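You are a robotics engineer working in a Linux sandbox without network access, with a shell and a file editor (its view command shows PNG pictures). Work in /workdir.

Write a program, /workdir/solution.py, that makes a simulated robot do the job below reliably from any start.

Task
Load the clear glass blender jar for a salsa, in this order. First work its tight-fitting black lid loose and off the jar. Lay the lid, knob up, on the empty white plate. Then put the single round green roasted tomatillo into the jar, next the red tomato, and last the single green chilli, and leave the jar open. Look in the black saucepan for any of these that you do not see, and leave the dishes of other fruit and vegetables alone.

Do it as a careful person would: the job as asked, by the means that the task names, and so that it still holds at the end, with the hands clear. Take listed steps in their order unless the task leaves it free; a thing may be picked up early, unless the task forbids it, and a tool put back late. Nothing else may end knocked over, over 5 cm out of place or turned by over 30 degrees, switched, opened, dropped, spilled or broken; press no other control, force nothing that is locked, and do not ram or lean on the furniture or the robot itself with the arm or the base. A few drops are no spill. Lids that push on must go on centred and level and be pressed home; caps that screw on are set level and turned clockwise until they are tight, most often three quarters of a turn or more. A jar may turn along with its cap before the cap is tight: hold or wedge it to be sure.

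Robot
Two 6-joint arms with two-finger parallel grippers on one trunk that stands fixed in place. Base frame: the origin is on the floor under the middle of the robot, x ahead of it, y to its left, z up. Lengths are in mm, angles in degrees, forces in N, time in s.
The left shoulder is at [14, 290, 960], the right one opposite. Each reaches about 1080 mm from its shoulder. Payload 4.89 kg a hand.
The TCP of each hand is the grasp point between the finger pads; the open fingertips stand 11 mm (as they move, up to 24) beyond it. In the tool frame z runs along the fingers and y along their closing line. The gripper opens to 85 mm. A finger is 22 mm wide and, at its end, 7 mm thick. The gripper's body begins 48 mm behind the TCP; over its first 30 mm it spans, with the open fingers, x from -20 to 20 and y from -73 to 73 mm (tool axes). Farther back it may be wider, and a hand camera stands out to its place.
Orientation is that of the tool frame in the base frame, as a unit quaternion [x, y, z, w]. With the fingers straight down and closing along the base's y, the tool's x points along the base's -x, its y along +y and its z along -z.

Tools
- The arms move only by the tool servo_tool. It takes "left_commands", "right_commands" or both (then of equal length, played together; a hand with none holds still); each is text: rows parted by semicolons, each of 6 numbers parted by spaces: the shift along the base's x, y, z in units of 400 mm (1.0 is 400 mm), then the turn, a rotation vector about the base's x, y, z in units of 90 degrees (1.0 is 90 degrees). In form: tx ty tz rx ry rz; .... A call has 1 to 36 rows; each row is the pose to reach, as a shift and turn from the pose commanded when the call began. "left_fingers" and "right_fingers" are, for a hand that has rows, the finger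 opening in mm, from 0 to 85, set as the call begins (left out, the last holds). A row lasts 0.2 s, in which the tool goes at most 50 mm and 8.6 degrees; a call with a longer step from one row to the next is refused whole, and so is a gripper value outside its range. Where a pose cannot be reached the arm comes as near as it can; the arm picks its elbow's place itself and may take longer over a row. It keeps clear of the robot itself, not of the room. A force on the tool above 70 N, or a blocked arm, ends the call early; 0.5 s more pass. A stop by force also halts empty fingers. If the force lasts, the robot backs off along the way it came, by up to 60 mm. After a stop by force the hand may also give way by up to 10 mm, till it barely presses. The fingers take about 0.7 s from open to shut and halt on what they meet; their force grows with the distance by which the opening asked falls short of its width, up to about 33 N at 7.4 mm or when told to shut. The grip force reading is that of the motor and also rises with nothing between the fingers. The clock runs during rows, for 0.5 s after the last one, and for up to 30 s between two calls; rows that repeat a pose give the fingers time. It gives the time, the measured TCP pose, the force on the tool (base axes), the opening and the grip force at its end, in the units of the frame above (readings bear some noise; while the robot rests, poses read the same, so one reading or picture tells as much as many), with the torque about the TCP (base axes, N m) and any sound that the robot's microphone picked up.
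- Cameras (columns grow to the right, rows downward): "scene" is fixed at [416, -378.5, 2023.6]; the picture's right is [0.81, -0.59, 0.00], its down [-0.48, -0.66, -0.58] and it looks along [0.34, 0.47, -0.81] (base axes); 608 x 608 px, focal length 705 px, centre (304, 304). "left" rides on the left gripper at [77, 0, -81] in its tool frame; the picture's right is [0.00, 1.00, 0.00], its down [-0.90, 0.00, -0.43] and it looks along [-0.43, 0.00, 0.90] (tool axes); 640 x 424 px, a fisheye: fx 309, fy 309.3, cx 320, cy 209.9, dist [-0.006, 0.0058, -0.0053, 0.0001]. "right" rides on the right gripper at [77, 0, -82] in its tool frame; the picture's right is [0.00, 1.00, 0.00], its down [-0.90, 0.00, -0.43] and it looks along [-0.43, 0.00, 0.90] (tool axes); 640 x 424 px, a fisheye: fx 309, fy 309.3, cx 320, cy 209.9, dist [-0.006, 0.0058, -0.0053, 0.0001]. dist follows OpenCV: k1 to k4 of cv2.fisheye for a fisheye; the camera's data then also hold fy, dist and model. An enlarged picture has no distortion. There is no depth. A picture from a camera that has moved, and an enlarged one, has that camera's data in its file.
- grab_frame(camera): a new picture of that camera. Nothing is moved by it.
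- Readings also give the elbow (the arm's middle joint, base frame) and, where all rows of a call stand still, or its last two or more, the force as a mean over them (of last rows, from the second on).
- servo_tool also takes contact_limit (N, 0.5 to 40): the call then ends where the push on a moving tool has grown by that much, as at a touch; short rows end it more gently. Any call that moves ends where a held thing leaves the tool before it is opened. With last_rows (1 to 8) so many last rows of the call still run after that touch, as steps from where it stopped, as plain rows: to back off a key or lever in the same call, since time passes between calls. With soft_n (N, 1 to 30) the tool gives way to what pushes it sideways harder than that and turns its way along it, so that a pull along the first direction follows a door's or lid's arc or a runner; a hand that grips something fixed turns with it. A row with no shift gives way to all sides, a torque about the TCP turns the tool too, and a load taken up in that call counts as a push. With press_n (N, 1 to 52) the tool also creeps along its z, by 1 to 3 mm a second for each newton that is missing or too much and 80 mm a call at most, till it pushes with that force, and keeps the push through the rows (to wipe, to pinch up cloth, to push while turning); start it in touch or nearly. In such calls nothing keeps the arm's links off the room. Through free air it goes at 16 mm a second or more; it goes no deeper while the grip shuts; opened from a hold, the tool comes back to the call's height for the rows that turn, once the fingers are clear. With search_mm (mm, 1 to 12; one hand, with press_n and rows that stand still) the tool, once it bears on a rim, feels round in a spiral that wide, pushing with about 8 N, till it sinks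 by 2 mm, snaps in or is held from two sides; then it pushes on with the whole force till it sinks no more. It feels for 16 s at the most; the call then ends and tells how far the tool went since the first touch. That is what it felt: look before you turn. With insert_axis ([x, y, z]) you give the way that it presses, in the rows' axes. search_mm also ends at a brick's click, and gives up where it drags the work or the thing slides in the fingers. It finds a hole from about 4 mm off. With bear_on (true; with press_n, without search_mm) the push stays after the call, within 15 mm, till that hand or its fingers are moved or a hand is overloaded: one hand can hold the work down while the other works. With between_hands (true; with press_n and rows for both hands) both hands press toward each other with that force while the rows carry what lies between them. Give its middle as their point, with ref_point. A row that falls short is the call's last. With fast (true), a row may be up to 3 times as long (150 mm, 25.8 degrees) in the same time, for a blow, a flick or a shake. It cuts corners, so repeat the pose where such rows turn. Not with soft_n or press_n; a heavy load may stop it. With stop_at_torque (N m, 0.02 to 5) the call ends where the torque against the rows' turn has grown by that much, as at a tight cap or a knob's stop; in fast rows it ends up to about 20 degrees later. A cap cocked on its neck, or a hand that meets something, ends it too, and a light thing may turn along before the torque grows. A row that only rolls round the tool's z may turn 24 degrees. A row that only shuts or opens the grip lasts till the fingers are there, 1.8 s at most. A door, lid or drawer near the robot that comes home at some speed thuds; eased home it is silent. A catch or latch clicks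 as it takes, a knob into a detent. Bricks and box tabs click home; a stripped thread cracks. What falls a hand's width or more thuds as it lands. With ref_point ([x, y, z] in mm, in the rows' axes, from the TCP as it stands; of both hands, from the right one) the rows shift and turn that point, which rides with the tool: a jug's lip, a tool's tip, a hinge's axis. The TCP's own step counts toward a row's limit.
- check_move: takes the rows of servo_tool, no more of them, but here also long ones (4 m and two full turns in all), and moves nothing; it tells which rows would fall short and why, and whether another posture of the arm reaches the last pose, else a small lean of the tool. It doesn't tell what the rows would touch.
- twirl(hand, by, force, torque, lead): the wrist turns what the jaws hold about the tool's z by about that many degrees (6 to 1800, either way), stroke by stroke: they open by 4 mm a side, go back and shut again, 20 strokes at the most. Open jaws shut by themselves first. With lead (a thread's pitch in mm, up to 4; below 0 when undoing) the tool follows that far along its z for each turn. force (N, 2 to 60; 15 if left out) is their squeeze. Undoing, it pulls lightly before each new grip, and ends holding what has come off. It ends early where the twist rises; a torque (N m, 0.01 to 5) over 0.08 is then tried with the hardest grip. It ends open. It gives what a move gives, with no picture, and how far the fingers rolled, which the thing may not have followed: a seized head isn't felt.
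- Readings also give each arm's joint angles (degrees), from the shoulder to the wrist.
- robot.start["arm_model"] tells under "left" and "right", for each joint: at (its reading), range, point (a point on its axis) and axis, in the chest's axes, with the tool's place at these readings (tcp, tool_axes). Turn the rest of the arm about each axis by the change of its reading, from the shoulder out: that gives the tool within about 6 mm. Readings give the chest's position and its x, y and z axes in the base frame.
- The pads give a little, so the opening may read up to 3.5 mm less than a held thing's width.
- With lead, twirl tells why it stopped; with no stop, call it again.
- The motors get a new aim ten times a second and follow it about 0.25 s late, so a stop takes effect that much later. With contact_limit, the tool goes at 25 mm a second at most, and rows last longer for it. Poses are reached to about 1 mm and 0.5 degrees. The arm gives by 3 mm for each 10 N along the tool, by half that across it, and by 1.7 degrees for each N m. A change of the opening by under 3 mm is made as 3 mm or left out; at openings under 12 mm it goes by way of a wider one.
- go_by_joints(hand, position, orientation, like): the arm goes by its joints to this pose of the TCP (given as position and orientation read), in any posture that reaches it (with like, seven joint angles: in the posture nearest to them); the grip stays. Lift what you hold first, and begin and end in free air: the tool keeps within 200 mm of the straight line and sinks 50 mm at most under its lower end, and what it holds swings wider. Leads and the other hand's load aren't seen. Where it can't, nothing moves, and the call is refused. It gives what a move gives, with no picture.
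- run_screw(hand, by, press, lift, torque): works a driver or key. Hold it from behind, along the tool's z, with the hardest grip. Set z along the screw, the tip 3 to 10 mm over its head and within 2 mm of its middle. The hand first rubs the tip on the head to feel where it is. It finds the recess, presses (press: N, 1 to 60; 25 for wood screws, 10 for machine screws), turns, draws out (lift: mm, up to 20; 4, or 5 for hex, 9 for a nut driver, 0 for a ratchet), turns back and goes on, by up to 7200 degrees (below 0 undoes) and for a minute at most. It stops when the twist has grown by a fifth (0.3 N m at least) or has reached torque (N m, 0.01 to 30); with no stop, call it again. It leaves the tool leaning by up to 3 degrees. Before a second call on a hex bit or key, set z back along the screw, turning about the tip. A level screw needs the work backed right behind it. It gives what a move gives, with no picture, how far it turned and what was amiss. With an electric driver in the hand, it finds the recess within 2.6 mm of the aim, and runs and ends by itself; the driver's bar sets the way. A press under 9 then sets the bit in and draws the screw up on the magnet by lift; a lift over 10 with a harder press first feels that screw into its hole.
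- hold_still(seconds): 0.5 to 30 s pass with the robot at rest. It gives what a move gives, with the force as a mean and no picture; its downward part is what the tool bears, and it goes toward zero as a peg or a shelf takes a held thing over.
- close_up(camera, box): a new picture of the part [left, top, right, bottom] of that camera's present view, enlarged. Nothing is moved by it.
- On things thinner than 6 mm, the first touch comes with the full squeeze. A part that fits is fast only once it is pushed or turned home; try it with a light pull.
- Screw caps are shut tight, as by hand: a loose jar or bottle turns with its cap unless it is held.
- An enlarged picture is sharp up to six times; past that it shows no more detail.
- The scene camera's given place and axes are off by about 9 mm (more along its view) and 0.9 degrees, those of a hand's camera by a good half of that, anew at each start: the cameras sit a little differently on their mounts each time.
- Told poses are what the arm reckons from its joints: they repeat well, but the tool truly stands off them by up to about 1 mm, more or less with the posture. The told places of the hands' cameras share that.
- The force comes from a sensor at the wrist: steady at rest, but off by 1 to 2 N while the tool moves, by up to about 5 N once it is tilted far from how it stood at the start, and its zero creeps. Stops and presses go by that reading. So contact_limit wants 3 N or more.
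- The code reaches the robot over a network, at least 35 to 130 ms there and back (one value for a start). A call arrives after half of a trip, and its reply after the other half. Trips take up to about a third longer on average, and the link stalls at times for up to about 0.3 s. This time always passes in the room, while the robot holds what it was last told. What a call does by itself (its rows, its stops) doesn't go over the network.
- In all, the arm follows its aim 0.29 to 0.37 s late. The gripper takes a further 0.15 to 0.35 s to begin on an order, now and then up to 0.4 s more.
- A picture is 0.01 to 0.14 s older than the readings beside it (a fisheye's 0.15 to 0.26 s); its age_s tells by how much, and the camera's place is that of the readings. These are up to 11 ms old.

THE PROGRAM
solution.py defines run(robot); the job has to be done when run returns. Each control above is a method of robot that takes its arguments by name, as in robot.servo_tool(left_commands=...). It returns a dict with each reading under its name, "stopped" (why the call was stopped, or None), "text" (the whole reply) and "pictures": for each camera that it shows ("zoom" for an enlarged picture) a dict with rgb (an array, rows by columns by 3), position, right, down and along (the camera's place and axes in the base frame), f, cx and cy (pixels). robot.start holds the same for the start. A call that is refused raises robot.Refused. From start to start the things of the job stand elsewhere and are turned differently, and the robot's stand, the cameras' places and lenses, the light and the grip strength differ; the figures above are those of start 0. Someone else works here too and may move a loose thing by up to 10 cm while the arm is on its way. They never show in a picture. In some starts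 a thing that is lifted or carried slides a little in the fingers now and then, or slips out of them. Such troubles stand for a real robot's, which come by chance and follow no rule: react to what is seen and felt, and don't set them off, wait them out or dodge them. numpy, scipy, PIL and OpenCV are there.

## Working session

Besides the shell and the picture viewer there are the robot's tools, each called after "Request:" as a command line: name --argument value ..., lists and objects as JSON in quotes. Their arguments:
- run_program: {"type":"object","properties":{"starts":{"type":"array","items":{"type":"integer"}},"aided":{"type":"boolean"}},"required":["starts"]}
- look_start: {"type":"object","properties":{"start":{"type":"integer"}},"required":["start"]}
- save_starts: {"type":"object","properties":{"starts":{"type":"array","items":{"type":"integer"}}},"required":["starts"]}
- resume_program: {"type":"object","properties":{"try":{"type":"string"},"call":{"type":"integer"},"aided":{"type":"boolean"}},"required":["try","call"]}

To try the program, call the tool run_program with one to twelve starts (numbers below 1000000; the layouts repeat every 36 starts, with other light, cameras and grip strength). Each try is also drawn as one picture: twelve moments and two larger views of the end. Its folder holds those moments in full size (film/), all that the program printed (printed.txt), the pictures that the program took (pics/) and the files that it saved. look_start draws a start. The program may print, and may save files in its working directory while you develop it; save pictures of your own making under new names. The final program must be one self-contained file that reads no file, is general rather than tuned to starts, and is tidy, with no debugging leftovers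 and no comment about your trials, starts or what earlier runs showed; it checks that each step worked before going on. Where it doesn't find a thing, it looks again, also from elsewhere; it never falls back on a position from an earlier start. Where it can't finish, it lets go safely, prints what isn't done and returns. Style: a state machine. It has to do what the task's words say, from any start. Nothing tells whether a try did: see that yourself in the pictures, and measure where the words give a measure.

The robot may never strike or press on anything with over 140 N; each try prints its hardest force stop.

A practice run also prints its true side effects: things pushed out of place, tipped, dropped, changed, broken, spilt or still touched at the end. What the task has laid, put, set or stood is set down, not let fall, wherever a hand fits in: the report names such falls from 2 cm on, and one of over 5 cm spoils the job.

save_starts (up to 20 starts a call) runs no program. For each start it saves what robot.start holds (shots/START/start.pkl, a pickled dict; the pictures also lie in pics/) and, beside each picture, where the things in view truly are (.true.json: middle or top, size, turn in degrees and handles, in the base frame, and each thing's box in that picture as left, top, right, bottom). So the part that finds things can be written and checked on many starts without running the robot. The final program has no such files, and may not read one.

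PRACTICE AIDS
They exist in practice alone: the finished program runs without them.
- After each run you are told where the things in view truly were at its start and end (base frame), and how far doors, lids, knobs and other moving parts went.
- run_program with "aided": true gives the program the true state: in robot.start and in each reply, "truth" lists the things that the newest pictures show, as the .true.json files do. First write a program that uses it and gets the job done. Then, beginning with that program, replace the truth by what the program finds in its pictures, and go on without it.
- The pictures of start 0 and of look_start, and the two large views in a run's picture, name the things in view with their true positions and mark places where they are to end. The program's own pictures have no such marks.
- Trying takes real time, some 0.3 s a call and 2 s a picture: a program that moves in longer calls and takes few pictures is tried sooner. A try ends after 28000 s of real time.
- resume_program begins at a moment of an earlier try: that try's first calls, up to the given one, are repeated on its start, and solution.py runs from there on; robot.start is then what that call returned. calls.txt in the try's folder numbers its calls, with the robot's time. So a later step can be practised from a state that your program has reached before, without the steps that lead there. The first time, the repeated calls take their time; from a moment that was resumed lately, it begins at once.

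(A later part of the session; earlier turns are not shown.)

```bash
cd /workdir && cat src/e_see.py
```

```text
# ---------------------------------------------------------------- pictures

# A tone weighs the logarithms of red, green and blue, so that a clear step across an edge comes to about 1.
LIGHT = np.array([1.0, 1.0, 1.0])
COOL = np.array([-12.0, 0.0, 12.0])
BLURS = (0.8, 1.5, 3.0, 6.0)


@dataclass
class Edge:
    """Part of the outline of a thing, for each of many guesses of its place."""
    points: np.ndarray
    outward: np.ndarray     # unit vectors across the edge and across the line of sight
    weight: np.ndarray
    tones: tuple            # the inside exceeds the outside in at least one of them


class View:
    """A picture from a hand's camera."""

    def __init__(self, picture, mount_error):
        self.rgb = picture["rgb"].astype(np.float32)
        self.logs = [np.log(cv2.GaussianBlur(self.rgb, (0, 0), blur) + 12.0) for blur in BLURS]
        self.focal = np.array([picture["f"], picture["fy"]])
        self.centre = np.array([picture["cx"], picture["cy"]])
        self.dist = np.r_[picture["dist"][::-1], 1.0]
        self.axes = np.array([picture["right"], picture["down"], picture["along"]], float)
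        self.place = picture["position"] + mount_error @ self.axes
        height, width = self.rgb.shape[:2]
        rows, columns = np.mgrid[:height, :width]
        self.offsets = (np.stack([columns, rows], -1) - self.centre) / self.focal
        self.clear = (norm(self.offsets) < 1.02).astype(np.float32)

    def project(self, points):
        local = (points - self.place) @ self.axes.T
        aside = np.maximum(np.hypot(local[..., 0], local[..., 1]), 1e-6)
        angle = np.arctan2(aside, local[..., 2])
        angle *= np.polyval(self.dist, np.minimum(angle, 1.3) ** 2)
        return self.centre + self.focal * local[..., :2] * (angle / aside)[..., None]

    def hide(self, middles, radii):
        """Leave out the parts of the picture that these spheres cover."""
        offsets = self.offsets[2::4, 2::4]
        angle = norm(offsets)[..., None]
        rays = np.concatenate([offsets * np.sinc(angle / np.pi), np.cos(angle)], -1) @ self.axes
        to = middles - self.place
        apart = norm(to) > radii + 20.0
        covered = (rays @ to[apart].T > np.sqrt(dot(to, to)[apart] - radii[apart] ** 2)).any(-1)
        self.clear *= cv2.resize(1.0 - covered.astype(np.float32), self.clear.shape[::-1])

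    @staticmethod
    def sample(image, pixels):
        flat = pixels.reshape(-1, 2).astype(np.float32)
        values = cv2.remap(image, np.resize(flat, (len(flat) // 4096 + 1, 4096, 2)), None, cv2.INTER_LINEAR)
        return values.reshape(-1, *image.shape[2:])[:len(flat)].reshape(pixels.shape[:-1] + image.shape[2:])

    def sees(self, points):
        return self.sample(self.clear, self.project(points)) > 0.99

    def colour(self, points):
        """Logarithms of red, green and blue where the points are."""
        return self.sample(self.logs[1], self.project(points))

    def steps(self, edge, slack):
        """How clear the step is at each point of an edge, if that lies within `slack` of it; and the points' weights."""
        pixel = norm(edge.points - self.place)[..., None] / self.focal[0]
        reach = np.maximum(slack, 1.2 * pixel)
        logs = self.logs[np.searchsorted(BLURS[1:], 0.8 * np.median(reach / pixel))]
        inside, outside = (self.project(edge.points + side * reach * edge.outward) for side in (-1.0, 1.0))
        seen = np.minimum(self.sample(self.clear, inside), self.sample(self.clear, outside)) > 0.99
        step = (self.sample(logs, inside) - self.sample(logs, outside)) @ np.transpose(edge.tones)
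        return np.tanh(step.max(-1)), seen * edge.weight


# ---------------------------------------------------------------- fitting outlines to pictures

def across(view, points, tangent, outward):
    normal = unit(np.cross(tangent, points - view.place))
    return normal * np.sign(dot(normal, outward))[..., None]


def ring_edge(view, middles, radius, weight, tones, count=48, face=0):
    """A level circle. With face 1 (-1), only where it bounds the outline of a cylinder whose top (bottom) it is."""
    outward = heading(np.arange(count) * 360.0 / count)
    points = middles[:, None] + radius * outward
    sight = view.place - points
    used = (dot(sight, outward) > 0.0) != (face * sight[..., 2] > 0.0) if face else np.ones(points.shape[:2])
    return Edge(points, across(view, points, np.cross(UP, outward), outward), used * weight / count, tones)


def side_edges(view, starts, ends, radii, weight, tones, count=10):
    """The two sides of a round bar or cone."""
    axis, length = unit(ends - starts)[:, None], norm(ends - starts)[:, None]
    to_camera = (view.place - starts)[:, None]
    along = dot(to_camera, axis)
    radial = to_camera - along[..., None] * axis
    cos = (radii[0] + (radii[1] - radii[0]) * along / length) / np.maximum(norm(radial), 1e-6)
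    side, share = grid([-1, 1], (np.arange(count) + 0.5) / count)
    sin = side * np.sqrt(np.maximum(1.0 - cos ** 2, 0.0))
    outward = cos[..., None] * unit(radial) + sin[..., None] * np.cross(axis, unit(radial))
    rise = length[..., None] * axis + (radii[1] - radii[0]) * outward
    points = starts[:, None] + radii[0] * outward + share[:, None] * rise
    return Edge(points, across(view, points, rise, outward), (np.abs(sin) > 0.2) * weight / (2 * count), tones)


def oval_edge(view, middles, yaws, size, weight, tones, count=28):
    """The outline of an ellipsoid that lies level."""
    sight = unit(middles - view.place)
    right = unit(np.cross(view.axes[1], sight))
    circle = heading(np.arange(count) * 360.0 / count)[:, :2] @ np.stack([right, np.cross(sight, right)], 1)
    half = yawed(yaws) * np.asarray(size) / 2
    stretched = circle @ half
    points = middles[:, None] + unit(stretched) @ np.swapaxes(half, 1, 2)
    return Edge(points, circle, norm(np.roll(points, 1, 1) - points) * weight / (np.pi * np.mean(size)), tones)


def match(views, outline, guesses, slack):
    """How well the outline at each guess matches the views: near 1 if it is wholly seen and all its edges are clear."""
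    scores = []
    for first in range(0, len(guesses), 1000):
        total, seen = 0.0, 0.2
        for view in views:
            for edge in outline(view, guesses[first:first + 1000]):
                steps, weights = view.steps(edge, slack)
                total, seen = total + dot(steps, weights), seen + weights.sum(-1)
        scores.append(total / seen)
    return np.concatenate(scores)


def fit(views, outline, guesses, spacing, slack, keep=6):
    """The best match (its parameters and score), refined from the best of the guesses, which lie `spacing` apart."""
    spacing = np.asarray(spacing, float)
    if not len(guesses):
        return None, 0.0
    scores, picks = match(views, outline, guesses, slack), []
    for _ in range(keep):
        picks.append(guesses[np.argmax(scores)])
        scores[(np.abs(guesses - picks[-1]) <= 2.5 * spacing + 1e-6).all(-1)] = -np.inf
    picks = np.array(picks)
    nudges = np.stack(grid(*([-2, -1, 0, 1, 2] if step else [0] for step in spacing)), -1) * spacing
    for shrink in (0.5, 0.25, 0.12, 0.06):
        guesses = picks[:, None] + shrink * nudges
        scores = match(views, outline, guesses.reshape(-1, len(spacing)), max(shrink, 0.25) * slack)
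        scores = scores.reshape(len(picks), -1)
        order = np.argsort(-scores.max(-1))[:max(len(picks) // 2, 1)]
        picks = guesses[order, scores[order].argmax(-1)]
    return picks[0], scores.max()


def places(low, high, z, step):
    """Guesses all over a level rectangle."""
    return np.stack(grid(np.arange(low[0], high[0], step), np.arange(low[1], high[1], step), [z]), -1)


def places_about(point, reach, step):
    return places(point - reach, point + reach + 1.0, point[2], step)


# ---------------------------------------------------------------- the things' outlines

CAMERA_AXES = np.array([[0.0, 1.0, 0.0], [-0.9032, 0.0, -0.4292], [-0.4292, 0.0, 0.9032]])
# Edges of an open finger in the tool frame: start, end, the way from their dark side to their light one, point count.
PAD_EDGES = (((-10.2, 42.1, 8.0), (-10.2, 42.1, -26.9), (0, -1, 0), 12),
             ((-10.2, 42.1, 8.0), (10.2, 42.1, 8.0), (0, 0, 1), 10),
             ((10.2, 44.6, 8.0), (10.2, 44.6, -26.9), (0, 1, 0), 12),
             ((10.2, 49.8, 0.0), (10.2, 49.8, -26.9), (0, -1, 0), 8),
             ((10.2, 42.1, 8.0), (10.2, 49.8, 8.0), (0, 0, 1), 5),
             ((10.2, 44.6, -26.9), (10.2, 49.8, -26.9), (0, 0, 1), 5))


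def pad_outline(view, mount_errors):
    """The hand's own open fingers, as its camera would see them if it sat so far off its told place."""
    points, tangents, outward = [], [], []
    for mirror in ((1, 1, 1), (1, -1, 1)):
        for *edge, count in PAD_EDGES:
            start, end, lighter = np.array(edge) * mirror
            points += list(np.linspace(start, end, 2 * count + 1)[1::2] - CAMERA_PLACE)
            tangents += [end - start] * count
            outward += [lighter] * count
    points, tangents, outward = (np.array(a) @ CAMERA_AXES.T @ view.axes for a in (points, tangents, outward))
    points = view.place + points - mount_errors[:, None] @ view.axes
    return [Edge(points, across(view, points, tangents, outward), np.full(len(tangents), 1 / len(tangents)), (-LIGHT,))]


def find_mount_error(views):
    return fit(views, pad_outline, np.stack(grid(*[np.arange(-13.5, 14.0, 1.5)] * 3), -1), [1.5] * 3, 1.2)


def lid_outline(view, knobs):
    dark, white = (-LIGHT, COOL), (LIGHT,)
    return [ring_edge(view, knobs - 19.3 * UP, LID_R - 3.0, 0.7, dark, face=1),
            ring_edge(view, knobs - 29.5 * UP, LID_R - 0.7, 0.7, dark, face=-1),
            ring_edge(view, knobs + 4.0 * UP, KNOB_R - 0.4, 0.3, white, 20, 1),
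            ring_edge(view, knobs - 4.0 * UP, KNOB_R - 0.4, 0.3, white, 20, -1)]


def jar_outline(view, feet):
    rim = feet + (RIM_Z + 1.0 - COUNTER_Z) * UP
    return [ring_edge(view, rim, RIM_R - 0.5, 0.6, (COOL,), 64, 1),
            ring_edge(view, rim, RIM_R - 4.5, 0.3, (-COOL,), 48, -1),
            side_edges(view, feet + 30.0 * UP, feet + 225.0 * UP, (53.0, 72.0), 0.5, (COOL,), 16),
            ring_edge(view, feet + 2.0 * UP, COLLAR_R - 1.0, 0.4, (-LIGHT, COOL), 32, -1)]


def handle_outline(view, guesses):
    """For guesses of the jar's foot and the handle's bearing."""
    corners = [guesses[:, :3] + out * heading(guesses[:, 3]) + (z - COUNTER_Z) * UP for out, z in HANDLE_CORNERS]
    return [side_edges(view, a, b, (8.0, 8.0), weight, (COOL, 2.0 * LIGHT), count)
            for a, b, weight, count in zip(corners, corners[1:], (0.2, 0.6, 0.2), (4, 12, 4))]


def plate_outline(view, middles):
    return [ring_edge(view, middles + 18.5 * UP, PLATE_R, 1.0, (COOL, 2.0 * LIGHT))]


def pan_outline(view, middles):
    return [ring_edge(view, middles + (PAN_Z - PAN_FLOOR_Z) * UP, PAN_R - 1.0, 1.0, (COOL, 2 * LIGHT, -2 * LIGHT), 64)]


def border_edge(view, starts, run, outward, tones, count=30):
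    points = starts[:, None] + np.linspace(0.0, 1.0, count)[:, None] * run
    return Edge(points, across(view, points, run, outward), np.full(count, 1.0 / count), tones)


def worktop_outline(view, corners):
    """For guesses of the corner where the counter's front meets the stove."""
    ahead, left = np.eye(3)[:2]
    return [border_edge(view, corners + 60.0 * left, 600.0 * left, -ahead, (LIGHT,)),
            border_edge(view, corners + (90.0, -38.0, 20.0), 450.0 * ahead, left, (-LIGHT,)),
            border_edge(view, corners + (50.0, -60.0, 20.0), -400.0 * left, -ahead, (-LIGHT,))]


# ---------------------------------------------------------------- finding the things

MOVED = 120.0  # how far from its last known place a thing is looked for in a single near view


def search_area(world, near, z, step):
    if near is not None:
        return places_about(at_height(near, z), MOVED, step)
    return places(world.corner + (20.0, -520.0, 0.0), world.corner + (560.0, 1020.0, 0.0), z, step)


def good(found, least):
    return found[0] if found[1] >= least else None


def find_corner(views):
    guesses = places((COUNTER_X, -500.0), (900.0, 300.0), COUNTER_Z, 12.0)
    return good(fit(views, worktop_outline, guesses, (12.0, 12.0, 0.0), 12.0), 0.4)


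def find_pan(views, world, near=None):
    guesses = search_area(world, near, PAN_FLOOR_Z, 6.0)
    return good(fit(views, pan_outline, guesses[guesses[:, 1] < world.corner[1] - 60.0], (6.0, 6.0, 0.0), 6.0), 0.42)


def find_plate(views, world, near=None):
    guesses = search_area(world, near, COUNTER_Z, 10.0)
    guesses = guesses[guesses[:, 1] > world.corner[1] + 50.0]
    return good(fit(views, plate_outline, guesses, (10.0, 10.0, 0.0), 10.0), 0.4)


def find_jar(views, world, near=None):
    guesses = search_area(world, near, COUNTER_Z, 7.0)
    return good(fit(views, jar_outline, guesses[guesses[:, 1] > world.corner[1]], (7.0, 7.0, 0.0), 7.0), 0.2)


def find_knob(views, world, near=None):
    """The lid's knob, on the jar or lying knob up anywhere on the worktop."""
    guesses = search_area(world, near, KNOB_Z, 7.0)
    lying = np.c_[guesses[:, :2], world.ground(guesses) + LID_HEIGHT]
    if near is None:
        guesses = np.vstack([guesses[guesses[:, 1] > world.corner[1]], lying])
    elif near[2] < RIM_Z:
        guesses = lying
    return good(fit(views, lid_outline, guesses, (7.0, 7.0, 0.0), 7.0), 0.4)


def find_handle(views, world):
    guesses = np.c_[np.tile(world.jar, (120, 1)), np.arange(-180.0, 180.0, 3.0)]
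    found = good(fit(views, handle_outline, guesses, (0.0, 0.0, 0.0, 3.0), 6.0), 0.25)
    return None if found is None else wrap(found[3])


def has_colour(kind, logs):
    """Whether these colours could be the ingredient's."""
    red, yellow = logs[..., 0] - logs[..., 1], logs[..., 1] - logs[..., 2]
    return (kind.reds[0] < red) & (red < kind.reds[1]) & (kind.yellows[0] < yellow) & (yellow < kind.yellows[1])


def find_item(kind, views, world, near=None):
    """An ingredient that lies outside the jar."""
    spots = search_area(world, near, 0.0, 5.0)
    spots = spots[norm(spots[:, :2] - world.jar[:2]) > COLLAR_R + kind.width / 2 - 4.0]
    spots[:, 2] = world.ground(spots) + kind.height / 2
    yaws, size = np.arange(0.0, 180.0, 20.0 if kind.is_long else 180.0), (kind.length, kind.width, kind.height)

    def outline(view, guesses):
        return [oval_edge(view, guesses[:, :3], guesses[:, 3], size, 1.0, (np.array(kind.tone),))]

    best = None, 0.0
    for view in views:
        coloured = spots[view.sees(spots) & has_colour(kind, view.colour(spots))]
        guesses = np.c_[np.repeat(coloured, len(yaws), 0), np.tile(yaws, len(coloured))]
        found = fit([view], outline, guesses, (5.0, 5.0, 0.0, 20.0 * kind.is_long), 7.0)
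        best = max(best, found, key=lambda pair: pair[1])
    found = good(best, 0.35)
    return None if found is None else Item(kind, found[:3], found[3])
```

```bash
cd /workdir && cat src/g_job.py
```

```text
# ---------------------------------------------------------------- the job

class State(Enum):
    SURVEY = "look round"
    CHOOSE = "choose the next step"
    SLIDE_JAR = "slide the shut jar"
    TURN_JAR = "turn the jar's handle to the right hand"
    PULL_LID = "pull the lid off"
    TAKE_LID = "take the loose lid"
    LAY_LID = "lay the lid on the plate"
    PICK = "pick an ingredient up"
    DELIVER = "put it into the jar"
    SET_DOWN = "set it down within reach"
    TURN_BACK = "turn the jar back"
    CHECK = "check the result"
    RECOVER = "recover"
    GIVE_UP = "give up"
    DONE = "done"


@dataclass
class Held:
    """What a hand carries; its middle and spheres are in the tool frame."""
    hand: str
    kind: Kind  # None for the lid
    middle: np.ndarray
    spheres: np.ndarray
    frame: np.ndarray  # the tool's frame when it was picked up
    width: float


# Poses as (position, yaw, pitch).
REST = {"left": ((500, 470, 1340), 0, 70), "right": ((500, -450, 1340), 0, 70)}
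LOOKOUTS = ({"left": ((605, 330, 1370), -5, 66), "right": ((670, -190, 1370), 10, 68)},
            {"left": ((760, 520, 1330), -35, 68), "right": ((700, -330, 1330), 35, 66)},
            {"left": ((760, 200, 1370), -10, 72), "right": ((780, -260, 1300), 0, 80)})
PLATE_LOOKOUT = ((620, -20, 1370), 60, 72)
WAY_MARGIN = 32.0
GOOD_SCORE = -4.0
MOST_TROUBLES = 10
MOST_STEPS = 90


class Job:
    def __init__(self, robot):
        self.driver = Driver(robot)
        self.eyes = Eyes(self.driver)
        self.world = World()
        self.held = None
        self.loaded = []            # the ingredients that are in the jar
        self.turned = 0.0           # how far the robot has turned the jar
        self.slid = None            # how far it has slid the jar, while that stands aside
        self.blocked = None         # an ingredient that the jar stands in the way of
        self.way_is_checked = False
        self.way_out = {hand: None for hand in HANDS}  # where a hand that is among things backs out to
        self.troubles = 0
        self.surveys = 0

    # ------------------------------------------------------------ the state machine

    def run(self):
        steps = {State.SURVEY: self.survey, State.CHOOSE: self.choose, State.SLIDE_JAR: self.slide_jar,
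                 State.TURN_JAR: self.turn_jar, State.PULL_LID: self.pull_lid, State.TAKE_LID: self.take_lid,
                 State.LAY_LID: self.lay_lid, State.PICK: self.pick, State.DELIVER: self.deliver,
                 State.SET_DOWN: self.set_down, State.TURN_BACK: self.turn_back, State.CHECK: self.check,
                 State.RECOVER: self.recover, State.GIVE_UP: self.give_up}
        state, count = State.SURVEY, 0
        while state is not State.DONE:
            count += 1
            if count > MOST_STEPS or self.troubles > MOST_TROUBLES:
                state = State.GIVE_UP
            try:
                state = steps[state]()
            except Trouble as trouble:
                print(f"Could not {state.value}: {trouble}.")
                self.troubles += 1
                state = State.RECOVER
        print("Not done: " + "; ".join(self.undone()) + "." if self.undone() else "The jar is loaded and open.")

    def undone(self):
        lid = [] if self.world.plate is not None and self.world.lid_is_laid else ["the lid is not on the plate"]
        return lid + [f"the {kind.name} is not in the jar" for kind in self.remaining()]

    def remaining(self):
        return [kind for kind in RECIPE if kind not in self.loaded]

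    def choose(self):
        world = self.world
        if self.held is not None:
            if self.held.kind is None:
                return State.LAY_LID
            return State.SET_DOWN if world.lid_is_on else State.DELIVER
        if world.lid_is_on:
            if not self.way_is_checked:
                self.way_is_checked = True
                self.blocked = next((k for k in world.items if self.pick_score(k, world.jar) < GOOD_SCORE), None)
            if (self.blocked is None) != (self.slid is None):
                return State.SLIDE_JAR
            if self.blocked is not None:
                return State.PICK
            return State.TURN_JAR if self.turn_needed() else State.PULL_LID
        if not world.lid_is_laid:
            return State.TAKE_LID
        if self.remaining():
            return State.PICK
        return State.TURN_BACK if abs(self.turned) > 10.0 else State.CHECK

    # ------------------------------------------------------------ looking

    def bodies(self):
        return {hand: body_spheres(hand, self.driver.joints(hand), self.driver.opening(hand), self.load(hand))
                for hand in HANDS}

    def look(self, *cameras):
        return [self.eyes.look(camera, self.bodies()) for camera in cameras]

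    def survey(self):
        """Find everything, from other places as long as something is missing."""
        views = [] if self.surveys else [self.eyes.first_look(self.bodies())]
        self.surveys += 1
        for lookout in LOOKOUTS:
            for hand in HANDS:
                if self.load(hand) is None:
                    self.go_to(hand, *lookout[hand])
            views += self.look("left", "right", "scene")
            missing = self.take_stock(views)
            if not missing:
                return State.CHOOSE
        raise Trouble("did not find " + ", ".join(missing))

    def take_stock(self, views):
        """Bring the world up to date from views of the whole place; gives the names of what is missing."""
        world = self.world
        if world.stove_edge is None:
            world.stove_edge = find_stove_edge(views)
        found = {"pan": find_pan(views, world), "plate": find_plate(views, world)}
        if not (self.held is not None and self.held.kind is None):
            found["knob"] = find_knob(views, world)
        lid_is_on = found.get("knob") is not None and found["knob"][2] > RIM_Z
        found["jar"] = at_height(found["knob"], COUNTER_Z) if lid_is_on else find_jar(views, world)
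        for name, place in found.items():
            if place is not None:
                setattr(world, name, place)
        missing = [name for name, place in found.items() if place is None]
        if "jar" in missing:
            return missing
        world.handle = find_handle(views, world)
        if world.handle is None and lid_is_on:
            missing.append("handle")
        for kind in self.remaining():
            world.items.pop(kind, None)
            if self.held is None or self.held.kind != kind:
                item = find_item(kind, views, world)
                if item is None:
                    missing.append(kind.name)
                elif norm(item.middle[:2] - world.jar[:2]) < COLLAR_R:
                    self.loaded.append(kind)
                else:
                    world.items[kind] = item
        if not world.clutter:
            world.clutter = find_clutter(views, world)
        return missing

    def measure_knob(self, hand):
        """Measure the knob from near by; gives how far it is from where it was thought to be."""
        world = self.world
        knob = find_knob(self.look(hand), world, world.knob)
        if knob is None:
            raise Trouble("the knob is not in sight")
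        shift, world.knob = knob - world.knob, knob
        if world.lid_is_on:
            world.jar = at_height(knob, COUNTER_Z)
        return shift

    def measure_jar(self, hand):
        world = self.world
        jar = find_jar(self.look(hand), world, world.jar)
        if jar is None:
            raise Trouble("the jar is not in sight")
        shift, world.jar = jar - world.jar, jar
        return shift

    def measure_handle(self, hand):
        world, views = self.world, self.look(hand)
        before = world.jar + HANDLE_R * heading(world.handle)
        jar = find_jar(views, world, world.jar)
        if jar is None:
            raise Trouble("the jar is not in sight")
        world.jar, world.knob = jar, at_height(jar, KNOB_Z)
        handle = find_handle(views, world, world.handle)
        if handle is None:
            raise Trouble("the handle is not in sight")
        world.handle = handle
        return world.jar + HANDLE_R * heading(world.handle) - before

    def measure_item(self, hand, kind):
        world, before = self.world, self.world.items[kind]
        views = self.look(hand)
        item = find_item(kind, views, world, before.middle)
        if item is None:
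            raise Trouble(f"the {kind.name} is not in sight")
        world.items[kind] = item
        has_turned = kind.is_long and abs(wrap(2.0 * (item.yaw - before.yaw))) > 24.0
        return None if has_turned else item.middle - before.middle

    # ------------------------------------------------------------ moving

    def load(self, hand):
        return self.held.spheres if self.held is not None and self.held.hand == hand else None

    def space(self, hand, opening=None, world=None):
        opening = self.driver.opening(hand) if opening is None else opening
        return Space(world or self.world, hand, opening, self.bodies()[OTHER[hand]], self.load(hand))

    def go(self, hand, position, frame, fingers=None):
        """Go to a pose in free air by a way that is clear of everything."""
        self.back_out(hand)
        for _ in range(3):
            start, goal = self.driver.joints(hand), joints_for(hand, position, frame)
            if np.abs(goal - start).max() < 0.3:
                if fingers is not None and abs(fingers - self.driver.asked[hand]) > 1.0:
                    self.driver.fingers(hand, fingers)
                return
            space = self.space(hand, max(self.driver.opening(hand), fingers or 0.0))
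            least_x = None
            if self.load(hand) is not None:
                least_x = min(self.driver.pose(hand)[0][0], position[0]) - 25.0
            ways = (find_way(space, start, goal, margin, least_x) for margin in (WAY_MARGIN, WAY_MARGIN / 2))
            way = next((way for way in ways if way), None)
            if way is None:
                raise Trouble(f"there is no clear way for the {hand} hand")
            arrived = self.driver.travel(hand, way, fingers=fingers)
            self.check_hold(hand)
            if arrived:
                return
        raise Trouble(f"the {hand} hand did not arrive")

    def go_to(self, hand, position, yaw, pitch):
        self.go(hand, np.array(position, float), tool_frames(yaw, pitch, 0.0), None if self.load(hand) is not None else OPEN)

    def rest(self, hand):
        self.go_to(hand, *REST[hand])

    def back_out(self, hand):
        """Leave the narrow place that the hand is in by the way it came."""
        goal, self.way_out[hand] = self.way_out[hand], None
        if goal is not None:
            for _ in range(2):
                if self.driver.line(hand, goal, step=30.0):
                    break
            self.check_hold(hand)

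    def check_hold(self, hand):
        if self.load(hand) is None:
            return
        opening, force = self.driver.opening(hand), self.driver.grip_force(hand)
        if force < 1.5 or opening < self.held.width - 12.0:
            self.held = None
            raise Trouble("the load has left the fingers")

    def come_near(self, hand, plan, measure, opening=None):
        """Go to the start of a reach and measure its aim from there, anew till the aim is where it was expected."""
        for _ in range(5):
            reach = plan()
            if reach is None:
                raise Trouble(f"the {hand} hand cannot reach it")
            self.go(hand, reach.before, reach.frame, opening)
            shift = measure(hand)
            if shift is not None and norm(shift) < 7.0:
                return replace(reach, position=reach.position + shift)
        raise Trouble("its place is not steady")

    def enter(self, reach):
        """Go the last, straight way slowly, and no further than to a touch."""
        hand = reach.hand
        self.way_out[hand] = reach.before
        if norm(self.driver.pose(hand)[0] - reach.before) > 2.0:
            self.driver.line(hand, reach.position + 0.85 * reach.way_out, reach.frame)
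        for _ in range(2):
            self.driver.line(hand, reach.position, reach.frame, contact_limit=6.0)
            self.check_hold(hand)
            if norm(self.driver.pose(hand)[0] - reach.position) < 4.0:
                return
        raise Trouble(f"the {hand} hand met something")

    def lower(self, reach):
        """Lower the load till it is borne, near the height of the reach, and let go of it."""
        hand = reach.hand
        self.driver.line(hand, reach.position + 18.0 * UP, reach.frame, step=25.0)
        self.check_hold(hand)
        for _ in range(2):
            self.driver.line(hand, reach.position - 6.0 * UP, step=3.0, contact_limit=3.5)
            if self.driver.pose(hand)[0][2] < reach.position[2] + 7.0:
                break
        held, self.held = self.held, None
        position, frame = self.driver.pose(hand)
        self.driver.fingers(hand, held.width + (30.0 if held.kind is None else RELEASE_GAP))
        self.way_out[hand] = position + reach.way_out
        return position + frame @ held.middle

    def take(self, hand, kind, middle, spheres):
        position, frame = self.driver.pose(hand)
        spheres = np.c_[(spheres[:, :3] - position) @ frame, spheres[:, 3]]
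        self.held = Held(hand, kind, (middle - position) @ frame, spheres, frame, self.driver.opening(hand))

    def grip(self, hand, least, most, what):
        """Shut the fingers on something hard and check its width."""
        self.driver.fingers(hand, 0.0)
        if not least < self.driver.opening(hand) < most:
            raise Trouble(f"the fingers missed {what}")

    def squeeze(self, hand, kind):
        """Shut the fingers on an ingredient in small steps, till they hold it without bruising it."""
        opening = kind.width + 6.3
        while opening > 0.65 * kind.width:
            self.driver.fingers(hand, opening)
            if self.driver.grip_force(hand) > 5.0:
                return
            opening -= 3.0
        raise Trouble(f"the fingers missed the {kind.name}")

    # ------------------------------------------------------------ the shut jar

    def pick_score(self, kind, jar):
        """How well an ingredient could be picked up with the jar at this place."""
        world = replace(self.world, jar=jar, knob=at_height(jar, KNOB_Z))
        reaches = [plan_pick(Space(world, hand, OPEN), world.items[kind]) for hand in HANDS]
        return max((reach.score for reach in reaches if reach), default=-np.inf)

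    def knob_space(self, hand):
        return self.space(hand, OPEN).allowing(lid=10.0)

    def shift_that_frees(self, kind):
        """The least slide of the jar after which the ingredient can be picked up well, or None."""
        world = self.world
        for length in (70.0, 100.0, 130.0):
            scores = {}
            for angle in range(0, 360, 45):
                jar = world.jar + length * heading(angle)
                way = np.linspace(world.jar, jar, 5)[:, None] + np.array([15.0, 120.0, 220.0])[:, None] * UP
                room = world.gap(way, "counter", "jar", "handle", "lid", "knob") - (COLLAR_R, HANDLE_R + 5, HANDLE_R + 5)
                if jar[0] >= min(world.counter_front + COLLAR_R + 10.0, world.jar[0]) and room.min() > 10.0:
                    scores[angle] = self.pick_score(kind, jar)
            if scores and max(scores.values()) >= GOOD_SCORE + 4.0:
                return length * heading(max(scores, key=scores.get))
        return None

    def slide_jar(self):
        """Slide the jar out of the way of an ingredient, or back to its place."""
        world, hand = self.world, "left"
        shift = self.shift_that_frees(self.blocked) if self.slid is None else -self.slid
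        if shift is None:
            self.blocked = None
            return State.CHOOSE

        def plan():
            grips = knob_grips(world.knob)
            here = grips.scores(*grips.rate(self.knob_space(hand)))
            free = self.knob_space(hand).allowing(jar=TOUCH, handle=TOUCH, lid=TOUCH, knob=TOUCH)
            there = grips.scores(*grips.rate(free, (shift / 2, shift)))
            return grips.best(hand, np.minimum(here, there), self.driver.joints(hand))

        self.rest(OTHER[hand])
        reach = self.come_near(hand, plan, self.measure_knob, OPEN)
        self.enter(reach)
        self.grip(hand, 30.0, 48.0, "the knob")
        start = self.driver.pose(hand)[0]
        self.driver.line(hand, start + 6.0 * UP, step=3.0)
        self.driver.line(hand, start + 6.0 * UP + shift, step=9.0)
        self.driver.line(hand, at_height(self.driver.pose(hand)[0], start[2]), step=3.0)
        self.driver.fingers(hand, OPEN)
        self.way_out[hand] = self.driver.pose(hand)[0] + reach.way_out
        self.back_out(hand)
        before, world.knob = world.knob, world.knob + shift
        self.measure_knob(hand)
        slid = world.knob - before + (0.0 if self.slid is None else self.slid)
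        self.slid = slid if norm(slid) > 12.0 else None
        return State.CHOOSE

    def turn_needed(self):
        """The least turn of the jar after which the right hand can hold its handle well."""
        world, grips = self.world, handle_grips(self.world.jar)
        scores = grips.scores(*grips.rate(Space(world, "right", 55.0, allow={"handle": TOUCH}))).max(0)
        turns = wrap(ROUND - world.handle)
        if scores[np.argmin(np.abs(turns))] >= min(scores.max() - 4.0, 6.0):
            return 0.0
        good = np.min([np.roll(scores, k) for k in (-2, 0, 2)], 0)
        turns = turns[good >= min(good.max() - 2.0, 9.0)]
        for turn in sorted(np.r_[turns, turns - 360.0 * np.sign(turns)], key=abs):
            bar = world.jar + HANDLE_R * heading(world.handle + np.linspace(0.0, turn, 40))
            sweep = bar[:, None] + (np.array([HANDLE_LOW_Z, HANDLE_TOP_Z]) - COUNTER_Z)[:, None] * UP
            room = world.gap(sweep, "counter", "stove", "jar", "handle", "lid", "knob").min(-1)
            if room.min() >= min(HANDLE_HALF + 8.0, room[0] - 1.0):
                return turn
        raise Trouble("the handle cannot be brought within reach")

    def stroke(self, hand, space, grips, wanted, measure, opening, widths, what):
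        """Grip the jar, turn it about its own axis toward the wanted angle and let go."""
        world, angles = self.world, []

        def plan():
            found = plan_stroke(space(), grips(), wanted, self.driver.joints(hand))
            angles.append(found and found[1])
            return found and found[0]

        self.rest(OTHER[hand])
        reach = self.come_near(hand, plan, measure, opening)
        self.enter(reach)
        self.grip(hand, *widths, what)
        self.driver.arc(hand, world.jar, angles[-1], turn=5.0)
        position, frame = self.driver.pose(hand)
        turn = angles[-1] + wrap(bearing((frame @ reach.frame.T)[:, 0]) - angles[-1])
        self.driver.fingers(hand, opening)
        self.turned += turn
        world.handle = None if world.handle is None else wrap(world.handle + turn)
        self.way_out[hand] = position + yawed(turn) @ reach.way_out
        self.back_out(hand)

    def turn_jar(self):
        hand = "left"
        self.stroke(hand, lambda: self.knob_space(hand), lambda: knob_grips(self.world.knob), self.turn_needed(),
                    self.measure_knob, OPEN, (30.0, 48.0), "the knob")
        self.measure_knob(hand)
        return State.CHOOSE

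    def turn_back(self):
        def stroke_score(hand):
            found = plan_stroke(Space(self.world, hand, 36.0), rim_grips(self.world.jar), -self.turned)
            return found[0].score if found else -np.inf

        hand = max(HANDS, key=stroke_score)
        self.stroke(hand, lambda: self.space(hand, 36.0), lambda: rim_grips(self.world.jar), -self.turned,
                    self.measure_jar, 36.0, (1.5, 16.0), "the jar's wall")
        self.measure_jar(hand)
        return State.CHOOSE

    # ------------------------------------------------------------ the lid

    def plan_knob(self, hand):
        """A grip on the knob with which the lid can also be lifted and laid on the plate."""
        world, grips = self.world, knob_grips(self.world.knob)
        here = grips.scores(*grips.rate(self.knob_space(hand)))
        lifted = grips.scores(*grips.rate(self.knob_space(hand), (55.0 * UP,)))
        laid = knob_grips(at_height(world.plate, PLATE_WELL_Z + LID_HEIGHT))
        there = laid.scores(*laid.rate(Space(replace(world, knob=None), hand, OPEN, allow={"plate": 8.0})))
        scores = np.minimum(np.minimum(here, lifted + 6.0), there.max(1, keepdims=True) + 4.0)
        return grips.best(hand, scores, self.driver.joints(hand))

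    def plan_handle(self, hand):
        world = self.world
        grips = handle_grips(world.jar)
        turn = yawed(world.handle)
        positions = world.jar + (grips.positions[:, 0] - world.jar) @ turn.T
        return best_reach(self.space(hand, 55.0), positions, turn @ grips.frames[:, 0], grips.ways_out[:, 0] @ turn.T,
                          grips.merit[:, 0], 5.0, 14.0, self.driver.joints(hand))

    def pull_lid(self):
        """The right hand holds the jar down by its handle while the left one draws the lid out by its knob."""
        world, driver = self.world, self.driver
        self.rest("left")
        self.enter(self.come_near("right", lambda: self.plan_handle("right"), self.measure_handle, 55.0))
        self.grip("right", 9.0, 28.0, "the handle")
        self.enter(self.come_near("left", lambda: self.plan_knob("left"), self.measure_knob, OPEN))
        empty = driver.load("left")
        self.grip("left", 30.0, 48.0, "the knob")
        start = driver.pose("left")[0]
        self.take("left", None, world.knob, lid_spheres(world.knob))
        for rise in (22.0, 34.0):
            driver.line("left", start + rise * UP, step=4.0)
            self.check_hold("left")
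            if driver.load("left") - empty < 4.5:
                break
        else:
            driver.line("left", start, step=4.0)
            self.held = None
            raise Trouble("it is still fast")
        world.knob = None
        self.way_out["left"] = start + 55.0 * UP
        driver.fingers("right", 55.0)
        self.back_out("left")
        self.back_out("right")
        return State.CHOOSE

    def take_lid(self):
        world, hand = self.world, "left"
        self.rest(OTHER[hand])
        self.enter(self.come_near(hand, lambda: self.plan_knob(hand), self.measure_knob, OPEN))
        self.grip(hand, 30.0, 48.0, "the knob")
        self.take(hand, None, world.knob, lid_spheres(world.knob))
        world.knob = None
        self.way_out[hand] = self.driver.pose(hand)[0] + 55.0 * UP
        self.back_out(hand)
        return State.CHOOSE

    def lay_lid(self):
        world, held = self.world, self.held
        hand = held.hand

        def plan():
            spot = at_height(world.plate, PLATE_WELL_Z + LID_HEIGHT)
            space = self.space(hand, 70.0).allowing(plate=TOUCH, counter=8.0)
            return plan_put(space, spot[None], np.zeros(1), held.middle, held.frame, self.driver.joints(hand))

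        def measure(_):
            self.go_to(OTHER[hand], *PLATE_LOOKOUT)
            plate = find_plate(self.look(*HANDS, "scene"), world, world.plate)
            if plate is None:
                raise Trouble("the plate is not in sight")
            shift, world.plate = plate - world.plate, plate
            return shift

        reach = self.come_near(hand, plan, measure)
        world.knob = self.lower(reach)
        self.way_out[hand] -= 50.0 * reach.frame[:, 2]
        self.back_out(hand)
        self.measure_knob(hand)
        return State.CHOOSE

    # ------------------------------------------------------------ the ingredients

    def pick(self):
        world = self.world
        kind = self.blocked if world.lid_is_on else self.remaining()[0]
        if kind not in world.items:
            raise Trouble(f"the {kind.name} has not been found")

        def worth(hand):
            reach = plan_pick(Space(world, hand, OPEN), world.items[kind])
            if reach is None:
                return -np.inf
            delivers = world.lid_is_on or plan_drop(Space(world, hand, OPEN), kind, np.zeros(3)) is not None
            return reach.score + 30.0 * delivers

        hand = max(HANDS, key=worth)
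        self.rest(OTHER[hand])
        reach = self.come_near(hand, lambda: plan_pick(self.space(hand), world.items[kind], self.driver.joints(hand)),
                               lambda _: self.measure_item(hand, kind), spread_for(kind))
        self.enter(reach)
        self.squeeze(hand, kind)
        item = world.items.pop(kind)
        self.take(hand, kind, item.middle, item.spheres())
        self.back_out(hand)
        return State.CHOOSE

    def deliver(self):
        world, held = self.world, self.held
        hand, kind = held.hand, held.kind

        def plan():
            return plan_drop(self.space(hand), kind, held.middle, self.driver.joints(hand))

        if plan() is None:
            return State.SET_DOWN
        reach = self.come_near(hand, plan, self.measure_jar)
        self.enter(reach)
        self.held = None
        self.driver.fingers(hand, held.width + RELEASE_GAP)
        self.back_out(hand)
        if not is_in_jar(kind, self.look(hand), world):
            return State.SURVEY
        self.loaded.append(kind)
        return State.CHOOSE

    def set_down(self):
        """Lay the ingredient on a free spot of the counter from which it can be brought to the jar."""
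        world, held = self.world, self.held
        hand, kind = held.hand, held.kind
        x, y = grid(world.counter_front + np.arange(60, 330, 30), world.stove_edge + np.arange(70, 700, 30))
        spots = np.c_[x, y, np.full(len(x), COUNTER_Z + kind.height / 2)]
        later = world if self.slid is None else replace(world, jar=world.jar - self.slid, knob=None)
        room = np.minimum(*(w.gap(spots + 60.0 * UP, "counter", "stove") for w in (world, later)))
        room = np.minimum(room, world.gap(spots, "counter"))
        taker = max(HANDS, key=lambda h: -norm(later.jar - arm_base(h)))
        merit = 0.1 * np.minimum(room, 120.0) - 0.05 * np.maximum(norm(spots - arm_base(taker)) - 780.0, 0.0)
        merit -= 0.01 * norm(spots - self.driver.pose(hand)[0])
        spots, merit = spots[room > 50.0], merit[room > 50.0]
        space = self.space(hand, kind.width + RELEASE_GAP).allowing(counter=6.0)
        reach = plan_put(space, spots, merit, held.middle, held.frame, self.driver.joints(hand))
        if reach is None:
            raise Trouble("there is no free spot")
        self.go(hand, reach.before, reach.frame)
        core = (self.driver.pose(hand)[1] @ (held.spheres[-1, :3] - held.spheres[0, :3]))
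        world.items[kind] = Item(kind, self.lower(reach), bearing(core))
        self.back_out(hand)
        self.blocked = None
        return State.CHOOSE

    # ------------------------------------------------------------ ending and recovering

    def check(self):
        """With both hands clear, see that all is still as it should be."""
        for hand in HANDS:
            self.go_to(hand, *LOOKOUTS[0][hand])
        self.take_stock(self.look("left", "right", "scene"))
        return State.CHOOSE if self.undone() else State.DONE

    def recover(self):
        for hand in HANDS:
            if self.load(hand) is None and self.way_out[hand] is not None:
                self.driver.fingers(hand, min(self.driver.opening(hand) + 25.0, OPEN))
        return State.SURVEY

    def give_up(self):
        """Set down what is held, let go and draw both hands back."""
        self.troubles = 0
        endings = [self.set_down if self.held.kind else self.lay_lid] if self.held is not None else []
        for ending in endings + [self.recover] + [lambda hand=hand: self.rest(hand) for hand in HANDS]:
            try:
                ending()
            except Trouble as trouble:
                print(f"While giving up: {trouble}.")
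        return State.DONE


def run(robot):
    Job(robot).run()
```

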